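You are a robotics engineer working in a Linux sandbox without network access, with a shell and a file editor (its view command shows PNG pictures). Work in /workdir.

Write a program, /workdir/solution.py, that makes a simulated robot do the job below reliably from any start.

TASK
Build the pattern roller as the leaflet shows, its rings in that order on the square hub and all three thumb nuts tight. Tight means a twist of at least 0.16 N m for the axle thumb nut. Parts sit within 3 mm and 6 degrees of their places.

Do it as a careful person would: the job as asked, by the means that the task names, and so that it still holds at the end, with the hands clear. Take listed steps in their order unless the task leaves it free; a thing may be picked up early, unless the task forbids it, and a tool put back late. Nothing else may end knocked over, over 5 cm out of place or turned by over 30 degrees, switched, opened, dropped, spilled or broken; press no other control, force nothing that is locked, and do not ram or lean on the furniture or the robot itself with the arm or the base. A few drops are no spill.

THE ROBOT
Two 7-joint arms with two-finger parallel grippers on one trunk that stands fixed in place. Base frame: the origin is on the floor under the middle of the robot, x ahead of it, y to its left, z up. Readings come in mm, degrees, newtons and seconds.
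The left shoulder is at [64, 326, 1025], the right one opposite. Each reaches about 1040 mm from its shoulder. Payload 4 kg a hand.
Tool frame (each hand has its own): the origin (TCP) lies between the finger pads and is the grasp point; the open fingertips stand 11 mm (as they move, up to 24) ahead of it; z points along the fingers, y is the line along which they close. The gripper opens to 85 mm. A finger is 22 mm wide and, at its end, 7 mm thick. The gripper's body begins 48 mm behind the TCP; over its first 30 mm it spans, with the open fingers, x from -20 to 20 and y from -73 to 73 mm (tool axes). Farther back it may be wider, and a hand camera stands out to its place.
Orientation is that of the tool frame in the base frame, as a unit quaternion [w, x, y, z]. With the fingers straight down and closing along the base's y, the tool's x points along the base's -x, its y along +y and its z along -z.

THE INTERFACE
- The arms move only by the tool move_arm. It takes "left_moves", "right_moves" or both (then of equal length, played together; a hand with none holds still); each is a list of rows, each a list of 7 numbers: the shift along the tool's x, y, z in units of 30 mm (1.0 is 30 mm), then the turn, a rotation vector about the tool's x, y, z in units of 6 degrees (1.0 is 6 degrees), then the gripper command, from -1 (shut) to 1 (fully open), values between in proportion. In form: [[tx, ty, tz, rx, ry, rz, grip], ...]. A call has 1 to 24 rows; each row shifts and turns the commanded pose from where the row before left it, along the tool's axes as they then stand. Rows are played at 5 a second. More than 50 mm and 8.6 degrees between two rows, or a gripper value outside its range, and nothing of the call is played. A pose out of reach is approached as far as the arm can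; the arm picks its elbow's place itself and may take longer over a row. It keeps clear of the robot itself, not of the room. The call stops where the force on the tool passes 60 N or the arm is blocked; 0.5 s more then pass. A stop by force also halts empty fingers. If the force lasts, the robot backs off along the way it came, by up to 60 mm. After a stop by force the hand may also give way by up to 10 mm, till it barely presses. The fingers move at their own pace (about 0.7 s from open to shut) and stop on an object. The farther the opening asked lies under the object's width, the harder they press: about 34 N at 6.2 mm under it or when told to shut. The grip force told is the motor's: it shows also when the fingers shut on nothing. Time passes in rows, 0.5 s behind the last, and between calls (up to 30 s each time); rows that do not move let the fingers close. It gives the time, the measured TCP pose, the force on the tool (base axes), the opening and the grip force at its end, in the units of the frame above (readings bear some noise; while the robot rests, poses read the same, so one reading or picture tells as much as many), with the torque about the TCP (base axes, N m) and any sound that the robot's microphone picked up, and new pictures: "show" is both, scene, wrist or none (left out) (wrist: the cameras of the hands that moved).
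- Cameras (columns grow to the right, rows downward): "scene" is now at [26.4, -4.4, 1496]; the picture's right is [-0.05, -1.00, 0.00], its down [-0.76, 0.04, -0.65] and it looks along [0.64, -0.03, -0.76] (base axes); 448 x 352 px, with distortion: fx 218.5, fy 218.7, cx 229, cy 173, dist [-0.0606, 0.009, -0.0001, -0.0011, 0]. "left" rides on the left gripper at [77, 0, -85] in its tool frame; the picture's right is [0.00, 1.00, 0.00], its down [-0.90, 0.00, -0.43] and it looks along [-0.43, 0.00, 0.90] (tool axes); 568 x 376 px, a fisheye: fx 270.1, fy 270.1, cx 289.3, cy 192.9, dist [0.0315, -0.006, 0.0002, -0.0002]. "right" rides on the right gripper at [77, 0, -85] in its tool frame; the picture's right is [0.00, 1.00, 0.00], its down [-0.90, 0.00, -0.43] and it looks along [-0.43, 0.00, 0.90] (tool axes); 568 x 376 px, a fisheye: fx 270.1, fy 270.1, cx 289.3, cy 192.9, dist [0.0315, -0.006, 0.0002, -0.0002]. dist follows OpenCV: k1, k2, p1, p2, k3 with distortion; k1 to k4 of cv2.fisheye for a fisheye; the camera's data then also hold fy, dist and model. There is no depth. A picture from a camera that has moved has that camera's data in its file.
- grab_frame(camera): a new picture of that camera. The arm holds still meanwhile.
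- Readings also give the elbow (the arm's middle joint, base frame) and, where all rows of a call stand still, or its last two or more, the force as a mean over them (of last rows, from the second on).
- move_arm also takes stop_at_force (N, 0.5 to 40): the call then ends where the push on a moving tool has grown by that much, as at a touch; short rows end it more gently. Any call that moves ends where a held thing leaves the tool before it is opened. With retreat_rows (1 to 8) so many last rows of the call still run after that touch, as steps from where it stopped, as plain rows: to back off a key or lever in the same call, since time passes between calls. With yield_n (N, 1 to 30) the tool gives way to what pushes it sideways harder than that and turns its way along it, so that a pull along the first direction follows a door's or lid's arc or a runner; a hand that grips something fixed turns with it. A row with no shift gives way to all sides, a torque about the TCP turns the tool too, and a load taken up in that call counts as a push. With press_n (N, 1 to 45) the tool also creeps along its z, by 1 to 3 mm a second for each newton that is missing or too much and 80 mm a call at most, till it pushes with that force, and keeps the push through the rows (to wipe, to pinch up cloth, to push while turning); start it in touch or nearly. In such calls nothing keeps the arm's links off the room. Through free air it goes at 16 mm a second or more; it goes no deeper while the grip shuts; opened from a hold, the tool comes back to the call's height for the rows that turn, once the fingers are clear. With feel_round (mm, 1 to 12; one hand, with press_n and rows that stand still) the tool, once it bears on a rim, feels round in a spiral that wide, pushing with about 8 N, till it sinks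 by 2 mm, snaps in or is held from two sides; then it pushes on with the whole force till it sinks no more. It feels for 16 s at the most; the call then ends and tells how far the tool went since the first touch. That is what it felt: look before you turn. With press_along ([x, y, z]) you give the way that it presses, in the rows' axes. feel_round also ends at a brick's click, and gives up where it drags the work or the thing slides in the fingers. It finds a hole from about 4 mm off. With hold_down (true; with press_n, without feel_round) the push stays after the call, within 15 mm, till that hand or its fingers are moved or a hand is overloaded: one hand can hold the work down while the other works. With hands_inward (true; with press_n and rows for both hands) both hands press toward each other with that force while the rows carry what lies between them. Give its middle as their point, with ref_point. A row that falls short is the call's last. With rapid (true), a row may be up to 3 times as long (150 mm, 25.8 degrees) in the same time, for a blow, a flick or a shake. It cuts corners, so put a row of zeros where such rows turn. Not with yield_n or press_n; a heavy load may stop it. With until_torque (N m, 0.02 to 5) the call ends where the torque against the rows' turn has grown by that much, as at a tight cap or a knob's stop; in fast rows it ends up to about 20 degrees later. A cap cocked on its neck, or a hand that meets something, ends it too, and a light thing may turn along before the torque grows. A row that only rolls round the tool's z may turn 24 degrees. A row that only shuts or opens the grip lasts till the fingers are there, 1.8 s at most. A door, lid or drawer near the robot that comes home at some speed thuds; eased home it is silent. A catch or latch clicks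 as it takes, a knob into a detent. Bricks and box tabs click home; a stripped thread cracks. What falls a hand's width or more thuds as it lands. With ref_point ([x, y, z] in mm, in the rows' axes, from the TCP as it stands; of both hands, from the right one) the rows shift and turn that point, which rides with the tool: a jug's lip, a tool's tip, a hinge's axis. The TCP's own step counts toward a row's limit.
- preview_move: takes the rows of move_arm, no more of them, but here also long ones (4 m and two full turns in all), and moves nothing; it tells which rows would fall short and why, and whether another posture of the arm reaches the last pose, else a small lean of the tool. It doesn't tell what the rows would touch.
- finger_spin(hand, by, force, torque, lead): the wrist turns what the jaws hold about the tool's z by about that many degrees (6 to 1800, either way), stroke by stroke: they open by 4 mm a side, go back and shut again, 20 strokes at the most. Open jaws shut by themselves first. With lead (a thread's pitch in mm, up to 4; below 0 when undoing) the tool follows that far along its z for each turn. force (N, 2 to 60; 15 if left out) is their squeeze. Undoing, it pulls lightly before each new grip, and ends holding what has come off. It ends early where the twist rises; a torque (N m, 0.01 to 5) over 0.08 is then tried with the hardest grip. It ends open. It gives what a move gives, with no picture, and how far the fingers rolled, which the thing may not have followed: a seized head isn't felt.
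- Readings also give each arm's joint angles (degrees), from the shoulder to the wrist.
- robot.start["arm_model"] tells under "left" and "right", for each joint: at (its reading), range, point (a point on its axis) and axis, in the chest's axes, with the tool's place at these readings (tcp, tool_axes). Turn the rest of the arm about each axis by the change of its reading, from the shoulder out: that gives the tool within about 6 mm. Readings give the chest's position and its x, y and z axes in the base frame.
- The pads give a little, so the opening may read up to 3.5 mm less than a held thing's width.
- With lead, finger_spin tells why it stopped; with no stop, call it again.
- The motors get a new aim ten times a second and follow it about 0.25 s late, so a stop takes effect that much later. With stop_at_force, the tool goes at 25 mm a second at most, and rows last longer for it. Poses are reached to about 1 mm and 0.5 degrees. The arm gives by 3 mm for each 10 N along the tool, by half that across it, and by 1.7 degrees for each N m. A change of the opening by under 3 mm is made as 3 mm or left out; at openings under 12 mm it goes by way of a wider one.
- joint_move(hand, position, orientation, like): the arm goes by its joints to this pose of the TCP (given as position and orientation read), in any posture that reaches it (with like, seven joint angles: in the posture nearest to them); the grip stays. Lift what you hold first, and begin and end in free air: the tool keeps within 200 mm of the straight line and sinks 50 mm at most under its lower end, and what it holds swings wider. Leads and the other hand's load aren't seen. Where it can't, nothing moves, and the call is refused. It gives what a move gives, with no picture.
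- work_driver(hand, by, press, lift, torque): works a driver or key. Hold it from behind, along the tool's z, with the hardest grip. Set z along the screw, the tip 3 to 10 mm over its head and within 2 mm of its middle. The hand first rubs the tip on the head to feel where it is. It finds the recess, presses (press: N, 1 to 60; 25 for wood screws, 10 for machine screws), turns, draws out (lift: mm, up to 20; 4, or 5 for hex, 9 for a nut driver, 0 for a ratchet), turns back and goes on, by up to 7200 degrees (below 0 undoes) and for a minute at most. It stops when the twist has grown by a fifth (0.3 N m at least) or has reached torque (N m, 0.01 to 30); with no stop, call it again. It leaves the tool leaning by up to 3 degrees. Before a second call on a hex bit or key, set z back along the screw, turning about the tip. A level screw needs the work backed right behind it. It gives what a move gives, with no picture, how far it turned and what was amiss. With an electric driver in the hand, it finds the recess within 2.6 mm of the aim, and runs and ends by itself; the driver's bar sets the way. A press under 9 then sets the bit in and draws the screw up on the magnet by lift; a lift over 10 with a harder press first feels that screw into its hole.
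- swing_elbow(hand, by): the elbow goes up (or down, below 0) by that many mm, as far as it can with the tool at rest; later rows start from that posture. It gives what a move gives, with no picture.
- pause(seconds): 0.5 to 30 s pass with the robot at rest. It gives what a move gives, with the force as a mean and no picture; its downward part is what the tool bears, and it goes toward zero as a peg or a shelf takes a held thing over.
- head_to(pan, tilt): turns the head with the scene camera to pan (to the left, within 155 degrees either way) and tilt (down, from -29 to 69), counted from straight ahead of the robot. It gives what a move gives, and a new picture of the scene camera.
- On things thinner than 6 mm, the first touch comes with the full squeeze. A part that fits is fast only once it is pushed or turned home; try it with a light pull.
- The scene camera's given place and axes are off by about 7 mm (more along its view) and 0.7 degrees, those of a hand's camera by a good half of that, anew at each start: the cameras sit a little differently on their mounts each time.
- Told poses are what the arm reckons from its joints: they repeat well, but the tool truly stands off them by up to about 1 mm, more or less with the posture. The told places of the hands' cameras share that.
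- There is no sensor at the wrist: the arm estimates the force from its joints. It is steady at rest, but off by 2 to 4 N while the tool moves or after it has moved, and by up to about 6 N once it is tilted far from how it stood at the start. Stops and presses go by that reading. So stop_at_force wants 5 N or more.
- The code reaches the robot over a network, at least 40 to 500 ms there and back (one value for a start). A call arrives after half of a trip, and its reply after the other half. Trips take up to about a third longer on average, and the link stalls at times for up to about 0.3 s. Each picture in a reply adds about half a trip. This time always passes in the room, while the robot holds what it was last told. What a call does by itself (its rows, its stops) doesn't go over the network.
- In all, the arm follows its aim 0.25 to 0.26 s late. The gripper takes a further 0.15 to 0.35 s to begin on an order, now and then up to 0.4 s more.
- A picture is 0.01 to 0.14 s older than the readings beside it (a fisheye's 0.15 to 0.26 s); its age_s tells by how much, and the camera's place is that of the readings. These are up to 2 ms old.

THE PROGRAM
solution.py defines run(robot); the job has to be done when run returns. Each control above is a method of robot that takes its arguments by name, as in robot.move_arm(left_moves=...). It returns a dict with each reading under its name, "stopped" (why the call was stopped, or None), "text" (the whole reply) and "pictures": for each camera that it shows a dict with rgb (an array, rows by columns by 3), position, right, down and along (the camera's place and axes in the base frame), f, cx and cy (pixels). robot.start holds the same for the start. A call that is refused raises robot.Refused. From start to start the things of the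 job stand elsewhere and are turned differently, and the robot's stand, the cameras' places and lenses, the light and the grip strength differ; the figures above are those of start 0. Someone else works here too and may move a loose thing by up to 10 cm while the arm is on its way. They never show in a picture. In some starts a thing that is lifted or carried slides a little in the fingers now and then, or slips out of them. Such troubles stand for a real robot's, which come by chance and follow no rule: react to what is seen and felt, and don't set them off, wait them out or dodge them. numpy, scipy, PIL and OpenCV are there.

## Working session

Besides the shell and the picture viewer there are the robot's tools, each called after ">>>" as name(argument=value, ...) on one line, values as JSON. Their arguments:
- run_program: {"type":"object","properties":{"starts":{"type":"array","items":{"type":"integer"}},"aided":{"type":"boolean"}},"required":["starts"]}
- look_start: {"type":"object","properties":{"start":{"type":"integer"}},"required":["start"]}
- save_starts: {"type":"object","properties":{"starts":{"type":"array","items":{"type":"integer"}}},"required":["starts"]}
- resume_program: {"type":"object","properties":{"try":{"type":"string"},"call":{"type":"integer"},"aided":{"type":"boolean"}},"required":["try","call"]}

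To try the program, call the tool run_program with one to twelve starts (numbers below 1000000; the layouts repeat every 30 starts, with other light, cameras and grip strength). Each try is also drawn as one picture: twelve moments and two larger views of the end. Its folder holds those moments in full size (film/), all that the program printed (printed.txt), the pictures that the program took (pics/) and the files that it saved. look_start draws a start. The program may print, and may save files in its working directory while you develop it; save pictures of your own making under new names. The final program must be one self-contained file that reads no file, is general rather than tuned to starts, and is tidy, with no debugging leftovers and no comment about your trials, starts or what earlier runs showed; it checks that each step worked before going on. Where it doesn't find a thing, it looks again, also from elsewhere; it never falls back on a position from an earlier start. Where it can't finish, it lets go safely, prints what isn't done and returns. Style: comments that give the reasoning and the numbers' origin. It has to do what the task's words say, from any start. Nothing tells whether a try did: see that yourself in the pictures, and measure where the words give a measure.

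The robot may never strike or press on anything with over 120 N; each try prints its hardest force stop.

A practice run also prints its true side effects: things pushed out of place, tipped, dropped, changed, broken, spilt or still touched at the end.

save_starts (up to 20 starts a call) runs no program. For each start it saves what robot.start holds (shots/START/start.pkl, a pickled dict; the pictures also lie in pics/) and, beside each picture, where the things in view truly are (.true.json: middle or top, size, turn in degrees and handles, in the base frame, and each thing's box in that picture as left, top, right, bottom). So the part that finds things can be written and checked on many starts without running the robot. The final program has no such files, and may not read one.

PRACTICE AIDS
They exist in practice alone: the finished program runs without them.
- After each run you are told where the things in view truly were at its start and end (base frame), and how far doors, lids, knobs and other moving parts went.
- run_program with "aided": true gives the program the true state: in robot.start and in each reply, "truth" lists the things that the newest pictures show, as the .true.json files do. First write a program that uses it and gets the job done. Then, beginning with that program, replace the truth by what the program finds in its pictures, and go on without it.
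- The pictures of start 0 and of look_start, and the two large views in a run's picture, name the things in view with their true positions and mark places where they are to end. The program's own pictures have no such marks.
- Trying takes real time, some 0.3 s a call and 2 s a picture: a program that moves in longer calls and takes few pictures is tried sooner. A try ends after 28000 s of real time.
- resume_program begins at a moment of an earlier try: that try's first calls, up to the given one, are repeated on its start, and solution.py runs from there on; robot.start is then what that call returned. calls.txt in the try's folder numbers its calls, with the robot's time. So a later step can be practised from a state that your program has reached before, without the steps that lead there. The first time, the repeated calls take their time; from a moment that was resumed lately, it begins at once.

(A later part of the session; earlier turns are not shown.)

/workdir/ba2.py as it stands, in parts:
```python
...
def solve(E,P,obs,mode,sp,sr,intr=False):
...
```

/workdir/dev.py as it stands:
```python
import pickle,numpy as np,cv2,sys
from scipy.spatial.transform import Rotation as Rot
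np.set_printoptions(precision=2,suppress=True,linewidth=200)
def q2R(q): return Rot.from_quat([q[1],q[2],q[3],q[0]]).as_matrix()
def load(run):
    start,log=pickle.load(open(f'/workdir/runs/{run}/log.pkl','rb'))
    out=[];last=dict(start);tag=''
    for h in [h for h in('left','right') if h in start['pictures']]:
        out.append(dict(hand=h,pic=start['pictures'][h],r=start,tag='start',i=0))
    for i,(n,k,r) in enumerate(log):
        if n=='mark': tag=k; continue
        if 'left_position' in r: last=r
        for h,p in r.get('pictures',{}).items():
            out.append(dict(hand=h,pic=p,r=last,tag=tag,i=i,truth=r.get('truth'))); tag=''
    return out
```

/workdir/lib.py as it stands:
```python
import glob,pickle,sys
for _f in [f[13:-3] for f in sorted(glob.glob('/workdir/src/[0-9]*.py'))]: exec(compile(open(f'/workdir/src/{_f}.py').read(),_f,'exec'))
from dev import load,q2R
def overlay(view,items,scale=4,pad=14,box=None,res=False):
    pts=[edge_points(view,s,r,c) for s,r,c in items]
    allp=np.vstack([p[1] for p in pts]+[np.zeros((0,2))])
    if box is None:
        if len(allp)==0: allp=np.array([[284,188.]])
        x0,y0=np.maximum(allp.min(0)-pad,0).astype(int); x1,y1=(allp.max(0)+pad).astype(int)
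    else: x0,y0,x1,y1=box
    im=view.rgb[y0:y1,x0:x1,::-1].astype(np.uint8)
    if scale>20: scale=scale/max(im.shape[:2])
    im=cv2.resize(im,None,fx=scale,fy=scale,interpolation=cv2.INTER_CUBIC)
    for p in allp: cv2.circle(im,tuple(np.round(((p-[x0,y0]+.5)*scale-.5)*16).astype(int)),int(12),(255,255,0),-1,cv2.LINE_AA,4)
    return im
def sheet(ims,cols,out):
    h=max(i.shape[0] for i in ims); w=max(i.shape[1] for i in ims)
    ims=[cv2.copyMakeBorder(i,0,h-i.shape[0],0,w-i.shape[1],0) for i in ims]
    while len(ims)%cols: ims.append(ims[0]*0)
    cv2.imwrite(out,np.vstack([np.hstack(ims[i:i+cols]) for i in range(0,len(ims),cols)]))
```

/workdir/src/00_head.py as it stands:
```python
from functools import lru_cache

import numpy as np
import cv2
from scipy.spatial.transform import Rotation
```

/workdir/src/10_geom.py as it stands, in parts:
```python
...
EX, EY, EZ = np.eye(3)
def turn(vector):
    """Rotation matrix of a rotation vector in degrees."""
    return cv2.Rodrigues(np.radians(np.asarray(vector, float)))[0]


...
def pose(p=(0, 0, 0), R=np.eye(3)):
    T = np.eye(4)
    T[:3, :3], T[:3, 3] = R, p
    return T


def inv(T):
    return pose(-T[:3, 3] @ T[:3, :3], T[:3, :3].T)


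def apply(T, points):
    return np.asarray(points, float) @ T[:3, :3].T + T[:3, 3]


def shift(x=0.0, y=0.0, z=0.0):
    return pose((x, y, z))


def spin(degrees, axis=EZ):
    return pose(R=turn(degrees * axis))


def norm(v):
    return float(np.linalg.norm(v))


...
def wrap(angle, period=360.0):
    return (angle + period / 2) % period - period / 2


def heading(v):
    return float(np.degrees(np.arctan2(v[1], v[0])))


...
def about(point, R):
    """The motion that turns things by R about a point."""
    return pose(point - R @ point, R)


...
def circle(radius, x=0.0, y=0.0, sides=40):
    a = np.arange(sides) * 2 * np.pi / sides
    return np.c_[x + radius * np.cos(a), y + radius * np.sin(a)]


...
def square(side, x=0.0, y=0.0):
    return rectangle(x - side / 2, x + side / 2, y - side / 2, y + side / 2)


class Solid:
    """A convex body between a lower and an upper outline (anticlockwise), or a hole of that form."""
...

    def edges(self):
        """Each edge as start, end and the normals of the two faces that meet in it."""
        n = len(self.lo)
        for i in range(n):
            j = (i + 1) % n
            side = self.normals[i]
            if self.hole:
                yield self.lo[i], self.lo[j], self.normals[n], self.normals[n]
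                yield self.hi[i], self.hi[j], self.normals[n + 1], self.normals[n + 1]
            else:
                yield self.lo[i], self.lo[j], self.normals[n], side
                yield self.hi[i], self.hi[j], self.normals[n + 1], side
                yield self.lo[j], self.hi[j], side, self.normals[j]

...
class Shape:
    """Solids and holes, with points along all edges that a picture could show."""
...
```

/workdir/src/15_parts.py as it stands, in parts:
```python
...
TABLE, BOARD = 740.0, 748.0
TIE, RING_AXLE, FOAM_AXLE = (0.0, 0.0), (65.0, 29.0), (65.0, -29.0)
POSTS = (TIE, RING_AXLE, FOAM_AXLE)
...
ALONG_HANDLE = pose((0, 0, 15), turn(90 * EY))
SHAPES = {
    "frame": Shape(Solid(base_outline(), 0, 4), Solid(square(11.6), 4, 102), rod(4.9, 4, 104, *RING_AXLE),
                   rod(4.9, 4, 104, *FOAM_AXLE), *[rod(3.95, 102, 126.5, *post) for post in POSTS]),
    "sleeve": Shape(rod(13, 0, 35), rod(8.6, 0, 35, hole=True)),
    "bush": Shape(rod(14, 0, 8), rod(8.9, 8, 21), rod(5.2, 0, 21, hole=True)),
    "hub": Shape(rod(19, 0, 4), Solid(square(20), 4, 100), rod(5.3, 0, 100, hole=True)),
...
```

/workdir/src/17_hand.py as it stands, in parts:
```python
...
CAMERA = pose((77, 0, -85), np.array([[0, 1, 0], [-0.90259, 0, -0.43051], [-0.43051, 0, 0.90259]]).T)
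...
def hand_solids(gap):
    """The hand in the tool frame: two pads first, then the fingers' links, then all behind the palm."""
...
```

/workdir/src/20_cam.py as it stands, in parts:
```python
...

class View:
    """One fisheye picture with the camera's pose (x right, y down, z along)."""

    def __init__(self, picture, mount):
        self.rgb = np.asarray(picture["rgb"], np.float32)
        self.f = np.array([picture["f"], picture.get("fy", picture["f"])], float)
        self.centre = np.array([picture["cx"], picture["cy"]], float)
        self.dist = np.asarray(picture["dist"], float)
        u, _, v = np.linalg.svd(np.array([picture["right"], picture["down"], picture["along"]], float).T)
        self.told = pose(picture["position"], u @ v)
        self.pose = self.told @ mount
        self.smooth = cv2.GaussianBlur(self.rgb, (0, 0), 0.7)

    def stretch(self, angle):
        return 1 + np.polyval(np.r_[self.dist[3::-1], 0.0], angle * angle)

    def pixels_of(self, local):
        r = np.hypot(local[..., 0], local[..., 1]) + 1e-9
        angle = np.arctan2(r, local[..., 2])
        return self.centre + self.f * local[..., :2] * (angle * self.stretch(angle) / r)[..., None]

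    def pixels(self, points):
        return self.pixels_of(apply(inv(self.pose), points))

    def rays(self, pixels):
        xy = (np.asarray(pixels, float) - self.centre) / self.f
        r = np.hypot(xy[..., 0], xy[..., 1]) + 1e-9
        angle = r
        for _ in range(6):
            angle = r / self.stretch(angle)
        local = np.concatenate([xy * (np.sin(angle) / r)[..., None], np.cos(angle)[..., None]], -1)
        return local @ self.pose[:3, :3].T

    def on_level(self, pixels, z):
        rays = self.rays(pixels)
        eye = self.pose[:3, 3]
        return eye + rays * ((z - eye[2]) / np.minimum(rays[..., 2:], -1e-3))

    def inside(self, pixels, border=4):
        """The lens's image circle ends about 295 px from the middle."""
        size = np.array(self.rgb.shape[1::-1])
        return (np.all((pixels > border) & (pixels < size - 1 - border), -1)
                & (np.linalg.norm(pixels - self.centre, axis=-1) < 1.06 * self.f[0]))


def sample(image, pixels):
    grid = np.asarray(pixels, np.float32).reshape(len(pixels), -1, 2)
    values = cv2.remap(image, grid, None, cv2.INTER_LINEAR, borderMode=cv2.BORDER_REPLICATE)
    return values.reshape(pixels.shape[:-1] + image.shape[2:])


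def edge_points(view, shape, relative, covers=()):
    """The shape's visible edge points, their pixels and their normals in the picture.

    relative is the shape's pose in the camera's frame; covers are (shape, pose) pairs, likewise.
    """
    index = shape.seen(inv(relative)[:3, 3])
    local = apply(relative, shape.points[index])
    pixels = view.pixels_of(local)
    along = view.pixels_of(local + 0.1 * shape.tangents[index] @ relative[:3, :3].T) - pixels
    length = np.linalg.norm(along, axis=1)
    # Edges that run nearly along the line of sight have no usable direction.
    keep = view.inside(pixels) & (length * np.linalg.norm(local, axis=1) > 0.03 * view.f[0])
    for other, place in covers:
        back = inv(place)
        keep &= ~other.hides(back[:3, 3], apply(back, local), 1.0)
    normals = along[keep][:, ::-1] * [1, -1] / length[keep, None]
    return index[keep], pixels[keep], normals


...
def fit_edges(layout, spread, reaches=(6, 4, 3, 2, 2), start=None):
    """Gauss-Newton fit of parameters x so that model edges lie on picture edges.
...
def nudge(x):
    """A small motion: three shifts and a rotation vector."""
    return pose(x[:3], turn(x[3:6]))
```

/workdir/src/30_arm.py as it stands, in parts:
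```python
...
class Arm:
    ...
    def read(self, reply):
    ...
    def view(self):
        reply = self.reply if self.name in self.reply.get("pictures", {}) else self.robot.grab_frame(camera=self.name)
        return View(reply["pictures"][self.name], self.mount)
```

View /workdir/v/s.png

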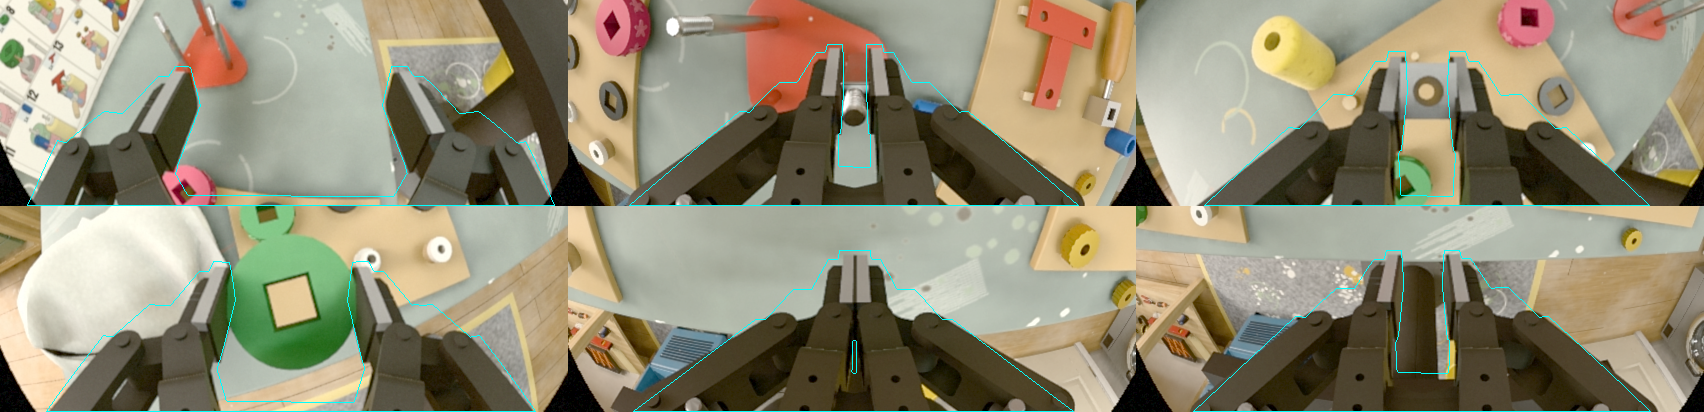

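```bash
cd /workdir && python - <<'E'
s=open('src/20_cam.py').read()
a=s.index('class View:'); b=s.index('    def stretch')
s=s[:a]+'''class View:
    """One fisheye picture with the camera's pose (x right, y down, z along).

    told is the pose as the robot reckons it; mount is how the camera really sits off that.
    """

    def __init__(self, picture, gap, mount):
        self.rgb = np.asarray(picture["rgb"], np.float32)
        self.f = np.array([picture["f"], picture.get("fy", picture["f"])], float)
        self.centre = np.array([picture["cx"], picture["cy"]], float)
        self.dist = np.asarray(picture["dist"], float)
        u, _, v = np.linalg.svd(np.array([picture["right"], picture["down"], picture["along"]], float).T)
        self.told = pose(picture["position"], u @ v)
        self.smooth = cv2.GaussianBlur(self.rgb, (0, 0), 0.7)
        self.gap = gap
        self.remount(mount)

    def remount(self, mount):
        """Sets the camera's pose, and marks the pixels that are inside the lens's circle and beside the fingers."""
        self.pose = self.told @ mount
        self.eye, self.back = self.pose[:3, 3], inv(self.pose)
        free = np.zeros(self.rgb.shape[:2], np.uint8)
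        cv2.circle(free, tuple(int(c) for c in self.centre), int(1.06 * self.f[0]), 1, -1)
        for solid in hand_solids(round(self.gap))[:11]:
            outline = self.pixels_of(apply(inv(CAMERA @ mount), solid.skin))
            cv2.fillConvexPoly(free, cv2.convexHull(np.round(outline).astype(np.int32)), 0)
        free[:3] = free[-3:] = free[:, :3] = free[:, -3:] = 0
        self.free = cv2.erode(free, np.ones((3, 3), np.uint8)) > 0

'''+s[b:]
s=s.replace("self.pixels_of(apply(inv(self.pose), points))","self.pixels_of(apply(self.back, points))")
s=s.replace("        eye = self.pose[:3, 3]\n        return eye + rays * ((z - eye[2])","        return self.eye + rays * ((z - self.eye[2])")
a=s.index('    def inside'); b=s.index('def sample')
s=s[:a]+'''    def shows(self, pixels):
        column, row = np.moveaxis(np.round(pixels).astype(int), -1, 0)
        return self.free[np.clip(row, 0, len(self.free) - 1), np.clip(column, 0, len(self.free[0]) - 1)]


'''+s[b:]
s=s.replace("view.inside(","view.shows(")
open('src/20_cam.py','w').write(s)
s=open('src/10_geom.py').read()
s=s.replace('''    def edges(self):''','''    @cached_property
    def skin(self):
        """Points all over the surface, about 7 mm apart: close enough for a finger not to fit between them."""
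        def line(a, b):
            return np.linspace(a, b, int(np.max(np.linalg.norm(b - a, axis=-1)) / 7) + 2)
        n = len(self.lo)
        stride = max(1, int(7 / norm(self.lo[1] - self.lo[0]))) if n % 20 == 0 else 1
        lo, hi = (np.vstack([line(rim[i], rim[(i + stride) % n])[:-1] for i in range(0, n, stride)])
                  for rim in (self.lo, self.hi))
        return lo

    def edges(self):''') if False else s
s=s.replace('''    def edges(self):''','''    @cached_property
    def skin(self):
        """Points all over the surface, in cells of 5 mm: too close for a finger to fit between them."""
        def filled(a, b):
            return np.linspace(a, b, int(np.linalg.norm(b - a, axis=-1).max() / 4) + 2)
        rims = np.array([self.lo, self.hi])
        lo, hi = filled(rims, np.roll(rims, -1, 1)).swapaxes(0, 1).reshape(2, -1, 3)
        points = np.vstack([self.lo, self.hi] + [filled(a, b).reshape(-1, 3) for a, b in
                                                 ((lo, hi), (lo, lo.mean(0)), (hi, hi.mean(0)))])
        return points[np.unique(np.floor(points / 5), axis=0, return_index=True)[1]]

    def edges(self):''')
open('src/10_geom.py','w').write(s)
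s=open('src/00_head.py').read().replace('import lru_cache','import cached_property, lru_cache'); open('src/00_head.py','w').write(s)
s=open('src/30_arm.py').read().replace('reply["pictures"][self.name], self.mount','reply["pictures"][self.name], self.gap, self.mount'); open('src/30_arm.py','w').write(s)
E
cat >> lib.py <<'E'
NAME={'patt':'frame','squa':'hub','leaf':'leaf','ring':'spacer','flow':'flower','flan':'bush','foam':'foam','tie ':'sleeve','roll':'handle','top ':'plate','axle':'nut'}
def survey_of(run):
    E=[e for e in load(run) if e['tag']!='start']; out={}
    for h in('left','right'): out[h]=[View(e['pic'],e['r'][h+'_finger_gap'],np.eye(4)) for e in E if e['hand']==h][:7]
    T={}
    for e in E[:14]:
        for t in e.get('truth') or []: T[(t['name'],tuple(t['centre']))]=dict(t,kind=NAME.get(t['name'][:4]))
    return out,list(T.values())
def runs(p): return sorted((d[5:] for d in glob.glob(f'runs/{p}_start*')),key=lambda d:int(d.split('start')[1]))
E
cat > cols.py <<'E'
from lib import *
RAD={'hub':8,'leaf':22,'flower':22,'spacer':18.5,'bush':7.5,'foam':17,'sleeve':11,'nut':9}
im=np.full((900,1500,3),255,np.uint8)
S={}
for run in runs('010'):
    V,T=survey_of(run)
    for h in V:
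        g=np.stack(np.meshgrid(np.arange(520,850,4),np.arange(-40,41,4),[740]),-1).reshape(-1,3)
        tabs=[]
        for v in V[h]:
            p=v.pixels(g); ok=v.shows(p)
            if ok.sum()>400: tabs.append(np.median(sample(v.smooth,p[ok]),0))
        tabs=np.array(tabs); tab=np.median(tabs,0)
        print(run,h,tab,np.log(tabs[:,[0,2]]/tabs[:,[1]]).std(0),tabs[:,1].round())
        for v in V[h]:
            for t in T:
                k=t['kind']; c=np.array(t['centre']); 
                if k in RAD and t['tilt'] in(0,180):
                    P=np.c_[circle(RAD[k],c[0],c[1],12),np.full(12,t['foot_top_z'][1])]
                elif k=='handle': a=np.radians(t['yaw']+90); P=c+np.outer(np.arange(-45,5,5),[np.cos(a),np.sin(a),0])
                elif k=='plate': P=c+np.outer(np.arange(-15,15,5),[1,0,0])
                elif k=='frame': P=np.c_[circle(12,c[0],c[1],12),np.full(12,745)]
                else: continue
                p=v.pixels(P)
                if not v.shows(p).all() or norm(c-v.eye)>420: continue
                S.setdefault(k,[]).append((np.median(sample(v.smooth,p),0),tab))
                if k=='plate':
                    p=v.pixels(np.c_[circle(5,c[0]-15,c[1]-35,12),np.full(12,748)]);
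                    if v.shows(p).all(): S.setdefault('board',[]).append((np.median(sample(v.smooth,p),0),tab))
for k,L in S.items():
    c=np.array([l[0] for l in L])+8; t=np.array([l[1] for l in L])+8; f=np.log(c/t); u=np.c_[f[:,0]-f[:,1],f[:,2]-f[:,1],f[:,1]]
    print(k,len(L),'rg',np.percentile(u[:,0],[3,25,50,75,97]),'bg',np.percentile(u[:,1],[3,25,50,75,97]),'g',np.percentile(u[:,2],[3,50,97]))
E
python cols.py
```

```text
010_start1 left [166.56 186.13 175.08] [0.01 0.  ] [202. 190. 203. 183. 181. 177.]
010_start1 right [173.45 190.23 177.21] [0.01 0.01] [205. 190. 177. 187. 190. 206.]
010_start2 left [163.94 158.01 145.69] [0.02 0.  ] [154. 150. 157. 166. 159. 161.]
010_start2 right [156.76 157.3  147.55] [0.03 0.  ] [173. 149. 152. 169. 144. 162.]
010_start5 left [171.87 184.8  175.63] [0. 0.] [184. 168. 185. 198. 182. 188.]
010_start5 right [180.81 202.6  197.32] [0.01 0.01] [219. 193. 173. 201. 204. 204.]
010_start8 left [133.36 146.84 141.38] [0.02 0.  ] [147. 147. 144. 147. 149. 152.]
010_start8 right [173.98 180.5  167.91] [0.01 0.01] [189. 182. 179. 171. 193. 178.]
010_start9 left [133.13 153.63 153.97] [0.01 0.  ] [171. 145. 149. 149. 158. 179.]
010_start9 right [116.81 133.91 133.36] [0.04 0.  ] [132.  99. 111. 136. 136. 139.]
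010_start11 left [154.87 164.42 159.7 ] [0.02 0.  ] [156. 159. 171. 170. 157. 171.]
010_start11 right [137.87 156.4  154.2 ] [0. 0.] [157. 151. 156. 172. 163. 147.]
010_start13 left [162.19 171.32 163.89] [0.02 0.01] [154. 172. 151. 172. 172. 171.]
010_start13 right [139.54 152.32 149.23] [0.01 0.01] [159. 130. 138. 154. 150. 170.]
010_start14 left [130.1  149.8  137.68] [0.01 0.  ] [148. 138. 155. 152. 146. 154.]
010_start14 right [164.41 168.77 153.24] [0.01 0.01] [211. 166. 154. 159. 171. 183.]
010_start19 left [149.75 162.37 150.64] [0.01 0.  ] [160. 165. 170. 157. 158. 165.]
010_start19 right [167.56 181.97 173.42] [0.01 0.  ] [185. 173. 177. 178. 192. 202.]
010_start23 left [147.07 167.25 163.04] [0.02 0.  ] [176. 168. 160. 166. 166. 197.]
010_start23 right [161.91 173.42 161.44] [0.04 0.01] [184. 155. 160. 174. 174. 173.]
010_start28 left [170.78 180.64 174.1 ] [0.05 0.  ] [177. 184. 168. 174. 202. 210.]
010_start28 right [169.94 181.72 180.47] [0.02 0.01] [188. 174. 176. 176. 189. 208.]
010_start29 left [156.44 178.28 175.49] [0. 0.] [180. 173. 180. 171. 176. 194.]
010_start29 right [151.15 172.4  168.93] [0. 0.] [196. 160. 153. 169. 187. 175.]
hub 47 rg [-0.03  0.02  0.05  0.08  0.33] bg [-0.13 -0.    0.03  0.04  0.06] g [-0.32  0.11  0.32]
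leaf 46 rg [-0.64 -0.57 -0.54 -0.51 -0.4 ] bg [-0.46 -0.44 -0.43 -0.4  -0.35] g [-0.03  0.12  0.23]
spacer 82 rg [-0.01  0.04  0.08  0.11  0.2 ] bg [-0.16 -0.03  0.02  0.04  0.08] g [-1.02 -0.67 -0.09]
flower 46 rg [0.63 0.76 0.81 0.84 0.94] bg [0.1  0.2  0.23 0.26 0.29] g [-0.57 -0.42 -0.25]
foam 32 rg [0.02 0.14 0.17 0.18 0.21] bg [-0.63 -0.46 -0.37 -0.29 -0.2 ] g [0.06 0.24 0.43]
frame 99 rg [0.49 0.69 0.86 0.98 1.09] bg [-0.18 -0.12 -0.07 -0.04  0.02] g [-0.84 -0.57 -0.16]
sleeve 74 rg [-0.48 -0.36 -0.27 -0.16  0.18] bg [-0.14  0.24  0.37  0.44  0.57] g [-0.72 -0.26  0.01]
plate 69 rg [0.7  0.81 0.93 1.02 1.17] bg [-0.17 -0.1  -0.07 -0.05 -0.  ] g [-0.76 -0.6  -0.23]
board 64 rg [0.18 0.23 0.25 0.26 0.29] bg [-0.34 -0.3  -0.3  -0.29 -0.27] g [-0.16  0.07  0.23]
nut 52 rg [0.19 0.25 0.29 0.3  0.37] bg [-1.39 -1.02 -0.91 -0.74 -0.26] g [-0.45 -0.11  0.22]
bush 79 rg [-0.03  0.06  0.09  0.11  0.2 ] bg [-0.18 -0.03  0.01  0.03  0.07] g [0.06 0.28 0.46]
handle 47 rg [0.3  0.36 0.37 0.39 0.46] bg [-0.86 -0.54 -0.46 -0.4  -0.32] g [-0.49 -0.14  0.1 ]
```

```bash
cd /workdir && cat > src/22_calib.py <<'E'


# ---------------------------------------------------------------- the table from above

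# Maps of the table have one cell a millimetre: rows go along x and columns along y, from this corner.
MAP_CORNER, MAP_SIZE = np.array([430.0, -720.0]), (600, 1440)


def from_above(view, z):
    """The picture laid out on the level z, and where it has something to show."""
    x, y = np.meshgrid(*(c + 4 * np.arange(n // 4) + 1.5 for c, n in zip(MAP_CORNER, MAP_SIZE)), indexing="ij")
    points = np.dstack([x, y, np.full(x.shape, z)])
    pixels = view.pixels(points)
    # Beyond 520 mm a pixel covers more than 2 x 4 mm of the table.
    valid = view.shows(pixels) & (np.linalg.norm(points - view.eye, axis=2) < 520)
    pixels = cv2.resize(pixels.astype(np.float32), MAP_SIZE[::-1])
    valid = cv2.resize(valid.astype(np.float32), MAP_SIZE[::-1]) > 0.99
    return cv2.remap(view.rgb, pixels, None, cv2.INTER_CUBIC).clip(0, 255), valid


def tints(rgb, reference=(0.0, 0.0, 0.0)):
    """Logarithms of red over green, blue over green and green: shade and exposure change only the last."""
    r, g, b = np.moveaxis(np.log(rgb + 8.0), -1, 0)
    return np.stack([r - g, b - g, g], -1) - np.asarray(reference, np.float32)


def table_tint(views):
    """The table's grey-green as this camera gives it: the commonest nearly grey colour on the table's level."""
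    seen = np.vstack([tints(rgb[::4, ::4][valid[::4, ::4]]) for rgb, valid in (from_above(v, TABLE) for v in views)])
    tint = np.array([-0.06, -0.04, 5.1])
    for width in (0.14, 0.1, 0.07, 0.05):
        tint = np.median(seen[np.all(np.abs(seen - tint) < [width, width, 0.7], 1)], 0)
    return tint


def disc(diameter):
    return cv2.getStructuringElement(cv2.MORPH_ELLIPSE, (diameter, diameter))


def track_stains(views):
    """Follows paint stains on the table from picture to picture: rows of stain, picture, column and row."""
    maps = []
    for view in views:
        rgb, valid = from_above(view, TABLE)
        tint = tints(cv2.GaussianBlur(rgb, (0, 0), 0.8), view.white)
        bare = np.all(np.abs(tint) < [0.07, 0.07, 0.35], -1).astype(np.uint8)
        bare = cv2.erode(cv2.morphologyEx(bare, cv2.MORPH_CLOSE, disc(13)) & valid, disc(27), borderValue=0)
        maps.append((tint[..., 2] - cv2.GaussianBlur(tint[..., 2], (0, 0), 6), bare))
    rows, stain = [], 0
    for detail, bare in maps:
        bare[:30] = bare[-30:] = bare[:, :30] = bare[:, -30:] = 0
    for detail, bare in maps:
        corners = cv2.goodFeaturesToTrack(detail, 40, 0.01, 14, mask=bare, blockSize=9)
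        for x, y in [] if corners is None else corners[:, 0].astype(int):
            found = []
            for number, (other, valid) in enumerate(maps):
                match = cv2.matchTemplate(other[y - 22:y + 23, x - 22:x + 23], detail[y - 10:y + 11, x - 10:x + 11],
                                          cv2.TM_CCOEFF_NORMED)
                _, best, _, (a, b) = cv2.minMaxLoc(match)
                if valid[y, x] and best > 0.88 and 0 < a < 24 and 0 < b < 24:
                    fine = [0.5 * (m[0] - m[2]) / min(m[0] - 2 * m[1] + m[2], -1e-6)
                            for m in (match[b - 1:b + 2, a], match[b, a - 1:a + 2])]
                    place = MAP_CORNER + [y + b - 12, x + a - 12] + fine
                    found.append([stain, number, *views[number].pixels(np.r_[place, TABLE])])
            if len(found) >= 3:
                rows, stain = rows + found, stain + 1
    return np.array(rows).reshape(-1, 4)


def calibrate(views):
    """Finds how the camera sits on its mount: it must put each stain on one spot of the table in all pictures.

    The mount is off by some millimetres and tenths of a degree. Each told pose adds an error of its
    own (0.3 mm, 0.04 degrees), which is estimated along with it so that it does not bend the result.
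    """
    spread = np.r_[3, 3, 6, 0.6, 0.6, 0.6, np.tile([0.3, 0.3, 0.3, 0.04, 0.04, 0.04], len(views))]
    x = np.zeros(len(spread))
    for _ in range(2):
        rows = track_stains(views)
        stain, number = rows[:, :2].astype(int).T
        places, slopes = np.zeros((len(rows), 2)), np.zeros((len(rows), 2, len(x)))
        for k, view in enumerate(views):
            pixels, here, spots = rows[number == k, 2:], view.pose, []
            for change in np.vstack([np.zeros(6), 0.01 * np.eye(6)]):
                view.place(here @ nudge(change))
                spots.append(view.on_level(pixels, TABLE)[:, :2])
            view.place(here)
            places[number == k] = spots[0]
            slope = np.stack(spots[1:], -1) / 0.01 - spots[0][..., None] / 0.01
            slopes[number == k, :, :6] = slopes[number == k, :, 6 * k + 6:6 * k + 12] = slope
        step, together = np.zeros(len(x)), stain[:, None] == stain
        weight = np.ones(len(rows))
        for width in (3, 1.5, 0.8, 0.5, 0.4, 0.4):
            centring = np.eye(len(rows)) - together * weight / (together @ weight)[:, None]
            r, J = centring @ places, np.tensordot(centring, slopes, 1)
            # Matches are good to about 0.25 mm.
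            weighted = J * weight[:, None, None] / 0.25 ** 2
            information = np.einsum("nia,nib->ab", weighted, J) + np.diag(spread ** -2.0)
            step = -np.linalg.solve(information, np.einsum("nia,ni->a", weighted, r) + x / spread ** 2)
            weight = 1e-6 + 1 / (1 + np.sum((r + J @ step) ** 2, 1) / width ** 2) ** 2
        x = x + step
        for k, view in enumerate(views):
            view.remount(nudge(x[:6] + x[6 * k + 6:6 * k + 12]))
    return x[:6], np.sqrt(np.diag(np.linalg.inv(information)))[:6], len(rows), np.median(np.linalg.norm(r+J@step,axis=1)), x[6:].reshape(-1,6).std(0)
E
python - <<'E'
s=open('/workdir/src/20_cam.py').read()
s=s.replace('''        self.pose = self.told @ mount
        self.eye, self.back = self.pose[:3, 3], inv(self.pose)
''','''        self.place(self.told @ mount)
''').replace('''    def remount(self''','''    def place(self, camera):
        self.pose, self.eye, self.back = camera, camera[:3, 3], inv(camera)

    def remount(self''')
open('/workdir/src/20_cam.py','w').write(s)
E
cat > cal.py <<'E'
from lib import *
import time
for run in runs('010'):
    V,T=survey_of(run)
    for h in V:
        t=time.time(); w=table_tint(V[h])
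        for v in V[h]: v.white=w
        print(run[4:],h[0],w,*calibrate(V[h]),round(time.time()-t,1))
E
export OMP_NUM_THREADS=1; python cal.py
```

```text
start1 l [-0.12 -0.05  5.27] [ 0.58 -1.64 -1.52  0.11 -0.07 -0.11] [0.42 0.45 0.31 0.04 0.03 0.05] 467 0.10319364514984133 [0.13 0.15 0.15 0.03 0.01 0.02] 1.5
start1 r [-0.1  -0.07  5.26] [ 2.04 -0.54  2.58  0.13  0.23  0.04] [0.45 0.47 0.32 0.04 0.03 0.06] 595 0.07224795624167075 [0.2  0.15 0.24 0.01 0.02 0.04] 1.5
start2 l [-0.03 -0.07  5.19] [ 1.46 -1.16 -1.03  0.01  0.05 -0.4 ] [0.49 0.49 0.33 0.04 0.03 0.06] 362 0.07045584796917653 [0.15 0.21 0.25 0.02 0.01 0.03] 1.4
start2 r [-0.08 -0.06  5.12] [ 0.69 -1.12 -1.01  0.11 -0.19 -0.09] [0.42 0.47 0.31 0.04 0.03 0.05] 599 0.037054355125711966 [0.08 0.14 0.09 0.01 0.02 0.02] 1.4
start5 l [-0.06 -0.05  5.29] [-3.53  2.87 -8.8  -0.36  0.54 -0.1 ] [0.43 0.45 0.33 0.04 0.03 0.06] 550 0.13412333921032418 [0.22 0.08 0.17 0.01 0.01 0.02] 1.4
start5 r [-0.11 -0.03  5.3 ] [ 4.05  2.54  2.77  0.09 -0.04  0.15] [0.43 0.42 0.31 0.04 0.03 0.06] 545 0.10846191081126975 [0.15 0.06 0.15 0.01 0.03 0.02] 1.4
start8 l [-0.15 -0.04  5.15] [-0.73 -0.38 -3.69 -0.12  0.22 -0.36] [0.43 0.44 0.31 0.03 0.03 0.05] 508 0.0775291990601509 [0.19 0.17 0.17 0.03 0.02 0.02] 1.5
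start8 r [-0.06 -0.07  5.25] [ 5.34  0.03  4.39  0.11 -0.45 -0.38] [0.41 0.41 0.3  0.04 0.03 0.05] 527 0.07439504506112776 [0.28 0.45 0.21 0.03 0.06 0.08] 1.4
start9 l [-0.16  0.01  5.11] [ 1.46  4.33 -1.26 -0.24  0.44  0.01] [0.48 0.5  0.33 0.04 0.03 0.06] 316 0.12300685547553067 [0.16 0.17 0.2  0.02 0.02 0.02] 1.4
start9 r [-0.15 -0.01  4.98] [ 4.26  0.67 -0.2  -0.25 -0.01 -0.26] [0.45 0.48 0.32 0.04 0.03 0.06] 360 0.119314854923602 [0.23 0.22 0.21 0.02 0.04 0.13] 1.4
start11 l [-0.08 -0.03  5.16] [ 0.61 -2.92  5.57  0.01  0.31  0.12] [0.46 0.44 0.3  0.04 0.03 0.06] 527 0.08077975039694948 [0.17 0.13 0.2  0.02 0.02 0.02] 1.4
start11 r [-0.13 -0.01  5.12] [ 5.25  3.16 -1.39  0.39  0.61  0.36] [0.42 0.45 0.31 0.03 0.03 0.05] 616 0.09070954949167473 [0.28 0.14 0.12 0.04 0.02 0.14] 1.5
start13 l [-0.07 -0.03  5.12] [ 2.3  -1.06 -6.72  0.01  0.24  0.29] [0.41 0.44 0.3  0.03 0.03 0.05] 688 0.08018420054720046 [0.16 0.14 0.23 0.04 0.02 0.05] 1.4
start13 r [-0.11 -0.01  5.11] [ 0.52 -1.77  3.85  0.1   0.01  0.01] [0.52 0.52 0.33 0.05 0.04 0.07] 311 0.09729331530990575 [0.14 0.17 0.17 0.02 0.01 0.02] 1.4
start14 l [-0.14 -0.08  5.03] [-0.3   4.6  -9.37 -0.12  0.1  -0.02] [0.5  0.5  0.33 0.04 0.03 0.06] 352 0.1181402863814288 [0.17 0.17 0.07 0.03 0.02 0.02] 1.3
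start14 r [-0.03 -0.1   5.12] [-1.11  2.25  7.95 -0.11 -0.08  0.35] [0.4  0.44 0.3  0.03 0.03 0.05] 655 0.06985858471703184 [0.25 0.2  0.1  0.02 0.03 0.04] 1.6
start19 l [-0.09 -0.07  5.15] [-2.41  1.31 -2.98  0.09  0.72  0.17] [0.42 0.44 0.31 0.03 0.03 0.06] 501 0.09873803207344857 [0.13 0.21 0.25 0.02 0.03 0.04] 1.6
start19 r [-0.1  -0.05  5.24] [-0.56  0.54  0.59 -0.11  0.3   0.27] [0.41 0.44 0.31 0.03 0.04 0.05] 486 0.05863452567745839 [0.3  0.15 0.17 0.02 0.02 0.02] 1.4
start23 l [-0.15 -0.03  5.24] [ 3.71  1.27  4.18 -0.26 -0.22 -0.19] [0.41 0.44 0.3  0.03 0.03 0.05] 618 0.0845377826414202 [0.13 0.15 0.04 0.03 0.05 0.04] 1.5
start23 r [-0.1  -0.07  5.16] [ 0.86  3.34 -1.36  0.11  0.02  0.11] [0.41 0.42 0.31 0.04 0.03 0.05] 725 0.09717319006612514 [0.31 0.34 0.14 0.03 0.03 0.06] 1.5
start28 l [-0.12 -0.03  5.33] [ 0.59 -2.91  1.34  0.12 -0.3  -0.43] [0.4  0.42 0.29 0.03 0.02 0.05] 759 0.07566571197936038 [0.29 0.28 0.34 0.03 0.05 0.04] 1.5
start28 r [-0.11 -0.02  5.29] [ 0.05 -3.75 -7.54 -0.08  0.13  0.4 ] [0.42 0.44 0.32 0.03 0.03 0.05] 494 0.08209208465697934 [0.18 0.37 0.31 0.06 0.03 0.02] 1.4
start29 l [-0.13 -0.02  5.23] [-3.57  0.01 -1.06  0.06  0.43  0.26] [0.42 0.43 0.3  0.03 0.03 0.05] 455 0.06454567068633459 [0.37 0.28 0.31 0.03 0.03 0.04] 1.5
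start29 r [-0.12 -0.02  5.19] [-1.06  1.76 -3.62 -0.25 -0.1   0.13] [0.42 0.45 0.32 0.03 0.03 0.05] 680 0.125255083791678 [0.19 0.22 0.24 0.03 0.03 0.02] 1.5
```

```bash
cd /workdir && cat > src/24_boards.py <<'E'


def find_boards(views):
    """Outlines of the two tan boards, as anticlockwise rectangles.

    The floor is tan too, but a strip of table parts it from the boards and it runs off the map.
    """
    tan, count = np.zeros(MAP_SIZE), np.zeros(MAP_SIZE)
    for view in views:
        rgb, valid = from_above(view, BOARD)
        tint = tints(rgb, view.white)
        tan += valid & (tint[..., 0] - tint[..., 1] > 0.27) & (tint[..., 0] > 0.1) & (tint[..., 1] < -0.14)
        count += valid
    mask = cv2.morphologyEx((tan > 0.55 * count).astype(np.uint8), cv2.MORPH_OPEN, disc(5))
    boards = []
    for outline in cv2.findContours(mask, cv2.RETR_EXTERNAL, cv2.CHAIN_APPROX_SIMPLE)[0]:
        # With its holes filled, opening by 45 mm strips off the handle and what else hangs over the edge.
        whole = cv2.morphologyEx(cv2.drawContours(mask * 0, [outline], 0, 1, -1), cv2.MORPH_OPEN, disc(45))
        for piece in cv2.findContours(whole, cv2.RETR_EXTERNAL, cv2.CHAIN_APPROX_SIMPLE)[0]:
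            box = cv2.minAreaRect(piece)
            if 200 < min(box[1]) and max(box[1]) < 360 and piece[:, 0, 1].min() > 5:
                boards.append(cv2.boxPoints(box)[::-1, ::-1] + MAP_CORNER)
    return boards, mask
E
cat > cal.py <<'E'
from lib import *
import time,os
for run in runs(sys.argv[1]):
    V,T=survey_of(run); X={}
    for h in V:
        w=table_tint(V[h])
        for v in V[h]: v.white=w
        X[h]=calibrate(V[h])[0]
    pickle.dump((X,{h:[(v.pose,v.white) for v in V[h]] for h in V}),open(f'runs/{run}/cal.pkl','wb'))
E
cat >> lib.py <<'E'
def calibrated(run):
    V,T=survey_of(run); X,P=pickle.load(open(f'runs/{run}/cal.pkl','rb'))
    for h in V:
        for v,(p,w) in zip(V[h],P[h]): v.remount(inv(v.told)@p); v.white=w
    return V['left']+V['right'],T
def mosaic(views,z=748):
    A=[from_above(v,z) for v in views]; W=[]
    x,y=np.meshgrid(MAP_CORNER[0]+np.arange(MAP_SIZE[0]),MAP_CORNER[1]+np.arange(MAP_SIZE[1]),indexing='ij')
    for v,(rgb,ok) in zip(views,A): W.append(ok/(1e3+(x-v.eye[0])**2+(y-v.eye[1])**2))
    k=np.argmax(W,0); return np.take_along_axis(np.array([a[0] for a in A]),k[None,...,None],0)[0][...,::-1].astype(np.uint8).copy()
E
export OMP_NUM_THREADS=1; python cal.py 010; rm -f v/s.png; python - <<'E'
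from lib import *
import time
ims=[]
for run in runs('010'):
    V,T=calibrated(run); t=time.time(); B,m=find_boards(V); print(run,[(b.mean(0),round(norm(b[1]-b[0])),round(norm(b[2]-b[1])),round(wrap(heading(b[1]-b[0]),90),1)) for b in B],round(time.time()-t,1))
    im=mosaic(V); im[m==0]//=2
    for b in B: cv2.polylines(im,[np.round((b-MAP_CORNER)[:,::-1]).astype(np.int32)],True,(255,255,0),2)
    ims.append(cv2.resize(im[::-1,::-1],None,fx=.4,fy=.4,interpolation=cv2.INTER_AREA))
sheet(ims,3,'v/s.png')
E
```

```text
010_start1 [(array([679.88, 360.17]), 286, 266, -2.4), (array([ 660., -223.]), 284, 276, 0.0)] 1.8
010_start2 [(array([743.2 , 282.21]), 298, 274, -0.9), (array([ 712.21, -326.35]), 305, 263, -2.4)] 1.3
010_start5 [(array([ 684.93, -331.35]), 278, 281, 1.9), (array([662.97, 264.65]), 261, 280, 0.5)] 1.6
010_start8 [(array([697. , 263.5]), 261, 348, 0.0), (array([ 660.36, -304.07]), 290, 268, -4.7)] 1.4
010_start9 [(array([660.83, 258.27]), 260, 286, 3.6), (array([ 661.5, -325. ]), 279, 282, 0.0)] 1.4
010_start11 [(array([ 679.37, -228.19]), 290, 265, -1.4), (array([660.5, 367.5]), 279, 265, 0.0)] 1.1
010_start13 [(array([668.4 , 164.24]), 284, 263, -1.6), (array([ 660.36, -413.62]), 284, 262, -0.4)] 1.2
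010_start14 [(array([ 667.11, -191.48]), 262, 286, 7.0), (array([668.89, 383.47]), 328, 294, -0.5)] 1.6
010_start19 [(array([734.48, 218.48]), 268, 326, 0.3), (array([ 702.96, -367.77]), 290, 280, 2.7)] 2.3
010_start23 [(array([ 660.63, -305.08]), 306, 267, -5.4)] 1.5
010_start28 [(array([697.23, 265.72]), 266, 353, 1.0), (array([ 664.58, -323.71]), 310, 276, -3.0)] 1.1
010_start29 [(array([ 662.08, -214.58]), 272, 286, 2.2)] 1.2
```

View /workdir/v/s.png

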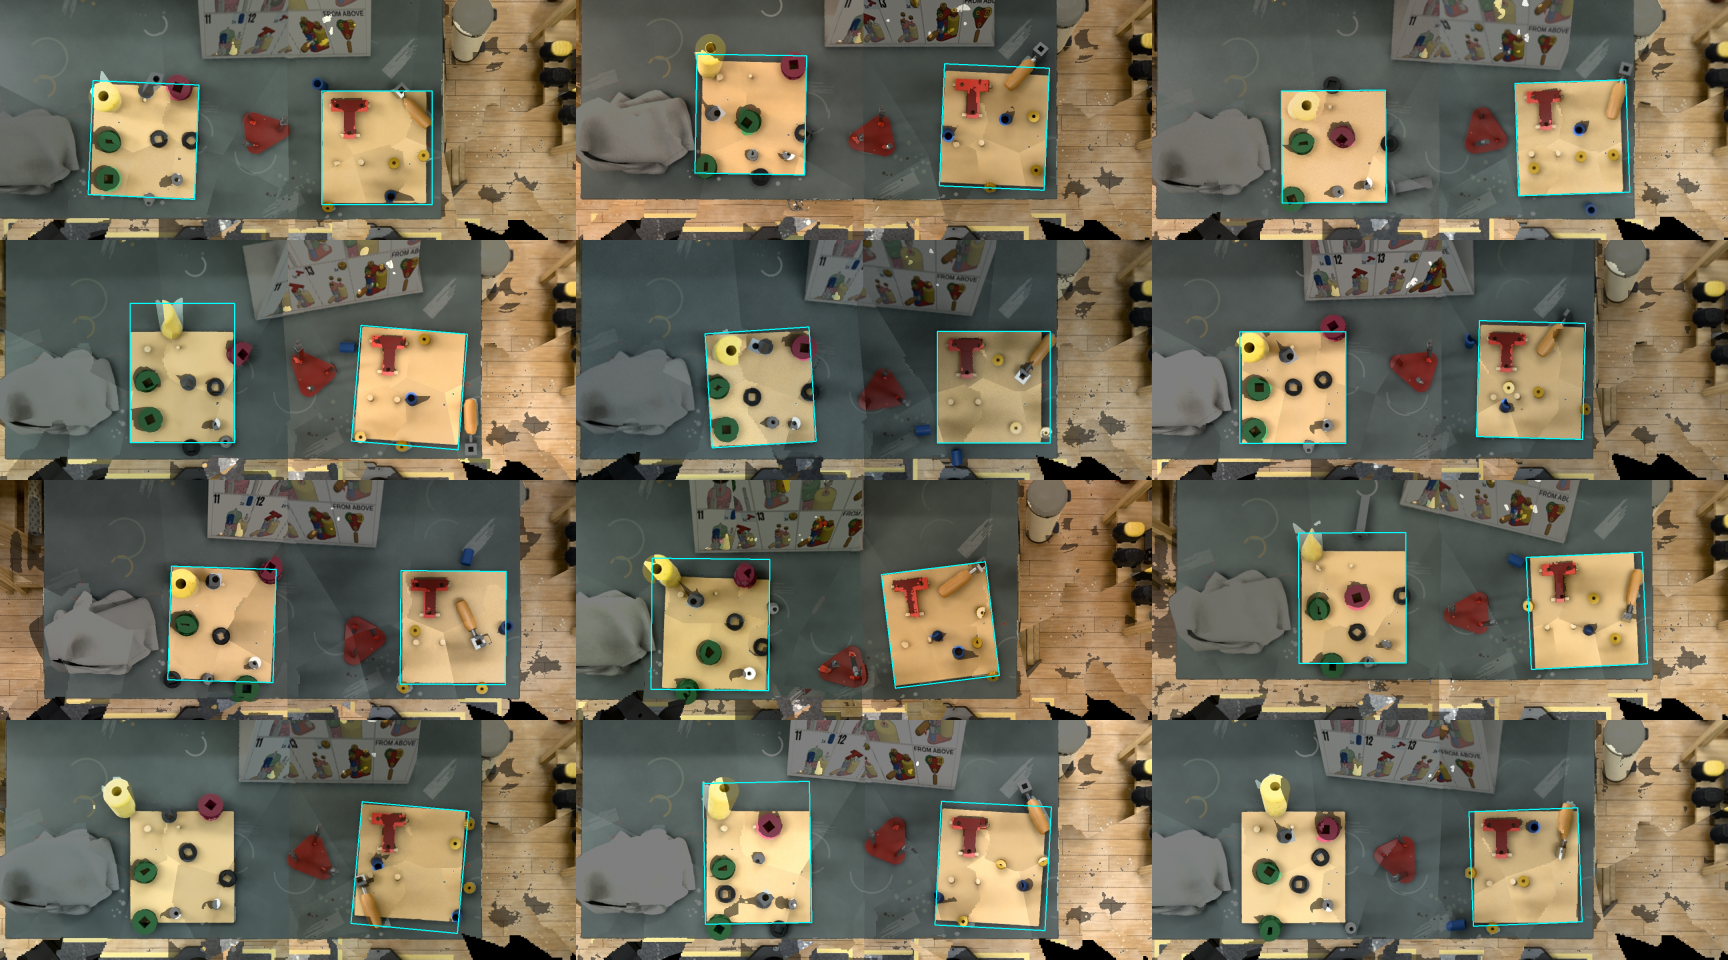

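```bash
cd /workdir && cat > src/24_boards.py <<'E'


def find_boards(views):
    """Poses of the two tan boards, the left one first: rectangles that are tan within and not just outside."""
    tan, count = np.zeros(MAP_SIZE, np.float32), np.zeros(MAP_SIZE, np.float32)
    for view in views:
        rgb, valid = from_above(view, BOARD)
        tint = tints(rgb, view.white)
        tan += valid & (tint[..., 0] - tint[..., 1] > 0.27) & (tint[..., 0] > 0.1) & (tint[..., 1] < -0.14)
        count += valid
    tan = cv2.resize(tan / np.maximum(count, 1), None, fx=0.25, fy=0.25, interpolation=cv2.INTER_AREA)
    cells = np.dstack(np.meshgrid(np.arange(-200, 201, 4.0), np.arange(-200, 201, 4.0), indexing="ij"))
    yaws, scores = np.arange(-20, 21, 2), []
    for yaw in yaws:
        outside = (np.abs(cells @ turn(yaw * EZ)[:2, :2]) - BOARD_SIZE / 2).max(-1)
        within, without = (outside < 0) & (outside > -40), (outside > 0) & (outside < 16)
        scores.append(cv2.filter2D(tan, -1, within / within.sum() - without / without.sum(),
                                   borderType=cv2.BORDER_CONSTANT))
    scores, boards = np.array(scores), []
    for first, last in ((len(tan[0]) // 2, None), (0, len(tan[0]) // 2)):
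        half = scores[..., first:last]
        k, row, column = np.unravel_index(half.argmax(), half.shape)
        rough = pose([*(MAP_CORNER + 4 * np.array([row, first + column]) + 1.5), TABLE], turn(yaws[k] * EZ))
        boards.append((fit_pose(views, SHAPES["board"], rough, (5, 5, 0, 0, 0, 3)), half.max()))
    return boards
E
python - <<'E'
s=open('/workdir/src/15_parts.py').read()
s=s.replace('''TIE, RING_AXLE''','''BOARD_SIZE = np.array([280.0, 260.0])
TIE, RING_AXLE''',1).replace('''SHAPES = {
''','''SHAPES = {
    "board": Shape(Solid(square(1) * BOARD_SIZE, 0, BOARD - TABLE), spacing=6),
''')
open('/workdir/src/15_parts.py','w').write(s)
s=open('/workdir/src/20_cam.py').read()
s+='''

def fit_pose(views, shape, rough, spread, covers=(), reaches=(6, 4, 3, 2, 2)):
    """The shape's pose that suits the pictures' edges, near the rough one.

    spread tells how far it may be off: along the base's axes (mm) and round them (degrees).
    """
    middle = apply(rough, shape.middle)
    free = np.flatnonzero(spread)

    def moved(x):
        change = np.zeros(6)
        change[free] = x
        return shift(*change[:3]) @ about(middle, turn(change[3:])) @ rough

    hidden = [[(other, view.back @ place) for other, place in covers] for view in views]

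    def layout(x):
        place = moved(x)
        return [(view, shape, view.back @ place, cover) for view, cover in zip(views, hidden)]

    return moved(fit_edges(layout, np.array(spread, float)[free], reaches)[0])
'''
open('/workdir/src/20_cam.py','w').write(s)
E
export OMP_NUM_THREADS=1; python - <<'E'
from lib import *
import time
for run in runs('010'):
    V,T=calibrated(run); t=time.time(); B=find_boards(V); out=[]
    for b,s in B:
        def layout(x):
            sh=Shape(Solid(square(1)*(BOARD_SIZE+x[3:5]),0,8+x[5]),spacing=6.13)
            return [(v,sh,v.back@b@shift(*x[:2])@spin(x[2]),[]) for v in V]
        out+=[b[:2,3],round(heading(b[:3,0]),1),round(float(s),2),fit_edges(layout,[2,2,1,3,3,1],(3,2,2))[0][3:]]
    print(run,*out,round(time.time()-t,1))
E
```

```text
010_start1 [677.39 358.36] -2.1 0.59 [ 0.14  0.39 -1.41] [ 661.54 -216.01] -0.2 0.71 [-1.87  0.03 -1.18] 1.1
010_start2 [735.45 275.85] -1.2 0.66 [-1.17 -0.32 -0.71] [ 708.17 -327.04] -2.6 0.78 [-1.44 -0.97 -0.7 ] 1.0
010_start5 [662.16 265.48] 0.2 0.71 [-1.09 -0.18 -1.18] [ 684.37 -324.13] 1.9 0.79 [-0.    0.25 -1.56] 1.3
010_start8 [660.15 264.34] 0.1 0.68 [-0.7  -0.51 -1.38] [ 664.43 -305.36] -4.0 0.76 [-0.52 -0.43 -1.29] 1.4
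010_start9 [657.86 258.9 ] 2.8 0.57 [-1.9  -0.37 -1.11] [ 661.5  -313.92] -0.1 0.8 [-0.35 -0.85 -1.15] 1.0
010_start11 [659.95 364.85] 0.1 0.7 [-1.06 -0.84 -1.05] [ 674.82 -226.8 ] -1.6 0.81 [-0.11  0.01 -1.27] 1.1
010_start13 [667.16 164.32] -3.0 0.66 [-0.3   0.74 -1.7 ] [ 661.27 -415.71] -0.0 0.81 [-0.57 -0.56 -0.8 ] 1.1
010_start14 [644.16 370.65] -2.1 0.71 [-1.33 -1.06 -0.26] [ 669.18 -190.5 ] 7.3 0.81 [ 1.41 -0.52 -0.77] 1.0
010_start19 [711.65 214.78] 0.2 0.72 [-0.67 -0.15 -1.07] [ 702.35 -361.63] 2.6 0.76 [-1.34 -0.61 -1.15] 1.0
010_start23 [662.59 264.  ] 0.1 0.65 [-0.92 -0.42 -1.19] [ 671.07 -305.84] -3.8 0.74 [-2.72 -0.44 -0.9 ] 1.0
010_start28 [663.87 263.52] -0.2 0.68 [-2.08 -0.92 -0.89] [ 661.44 -317.65] -3.6 0.69 [ 0.28  0.16 -1.66] 1.0
010_start29 [660.36 365.74] 0.3 0.72 [-1.12 -0.77 -0.98] [ 661.79 -216.06] -0.1 0.74 [-0.77 -0.51 -0.99] 1.0
```

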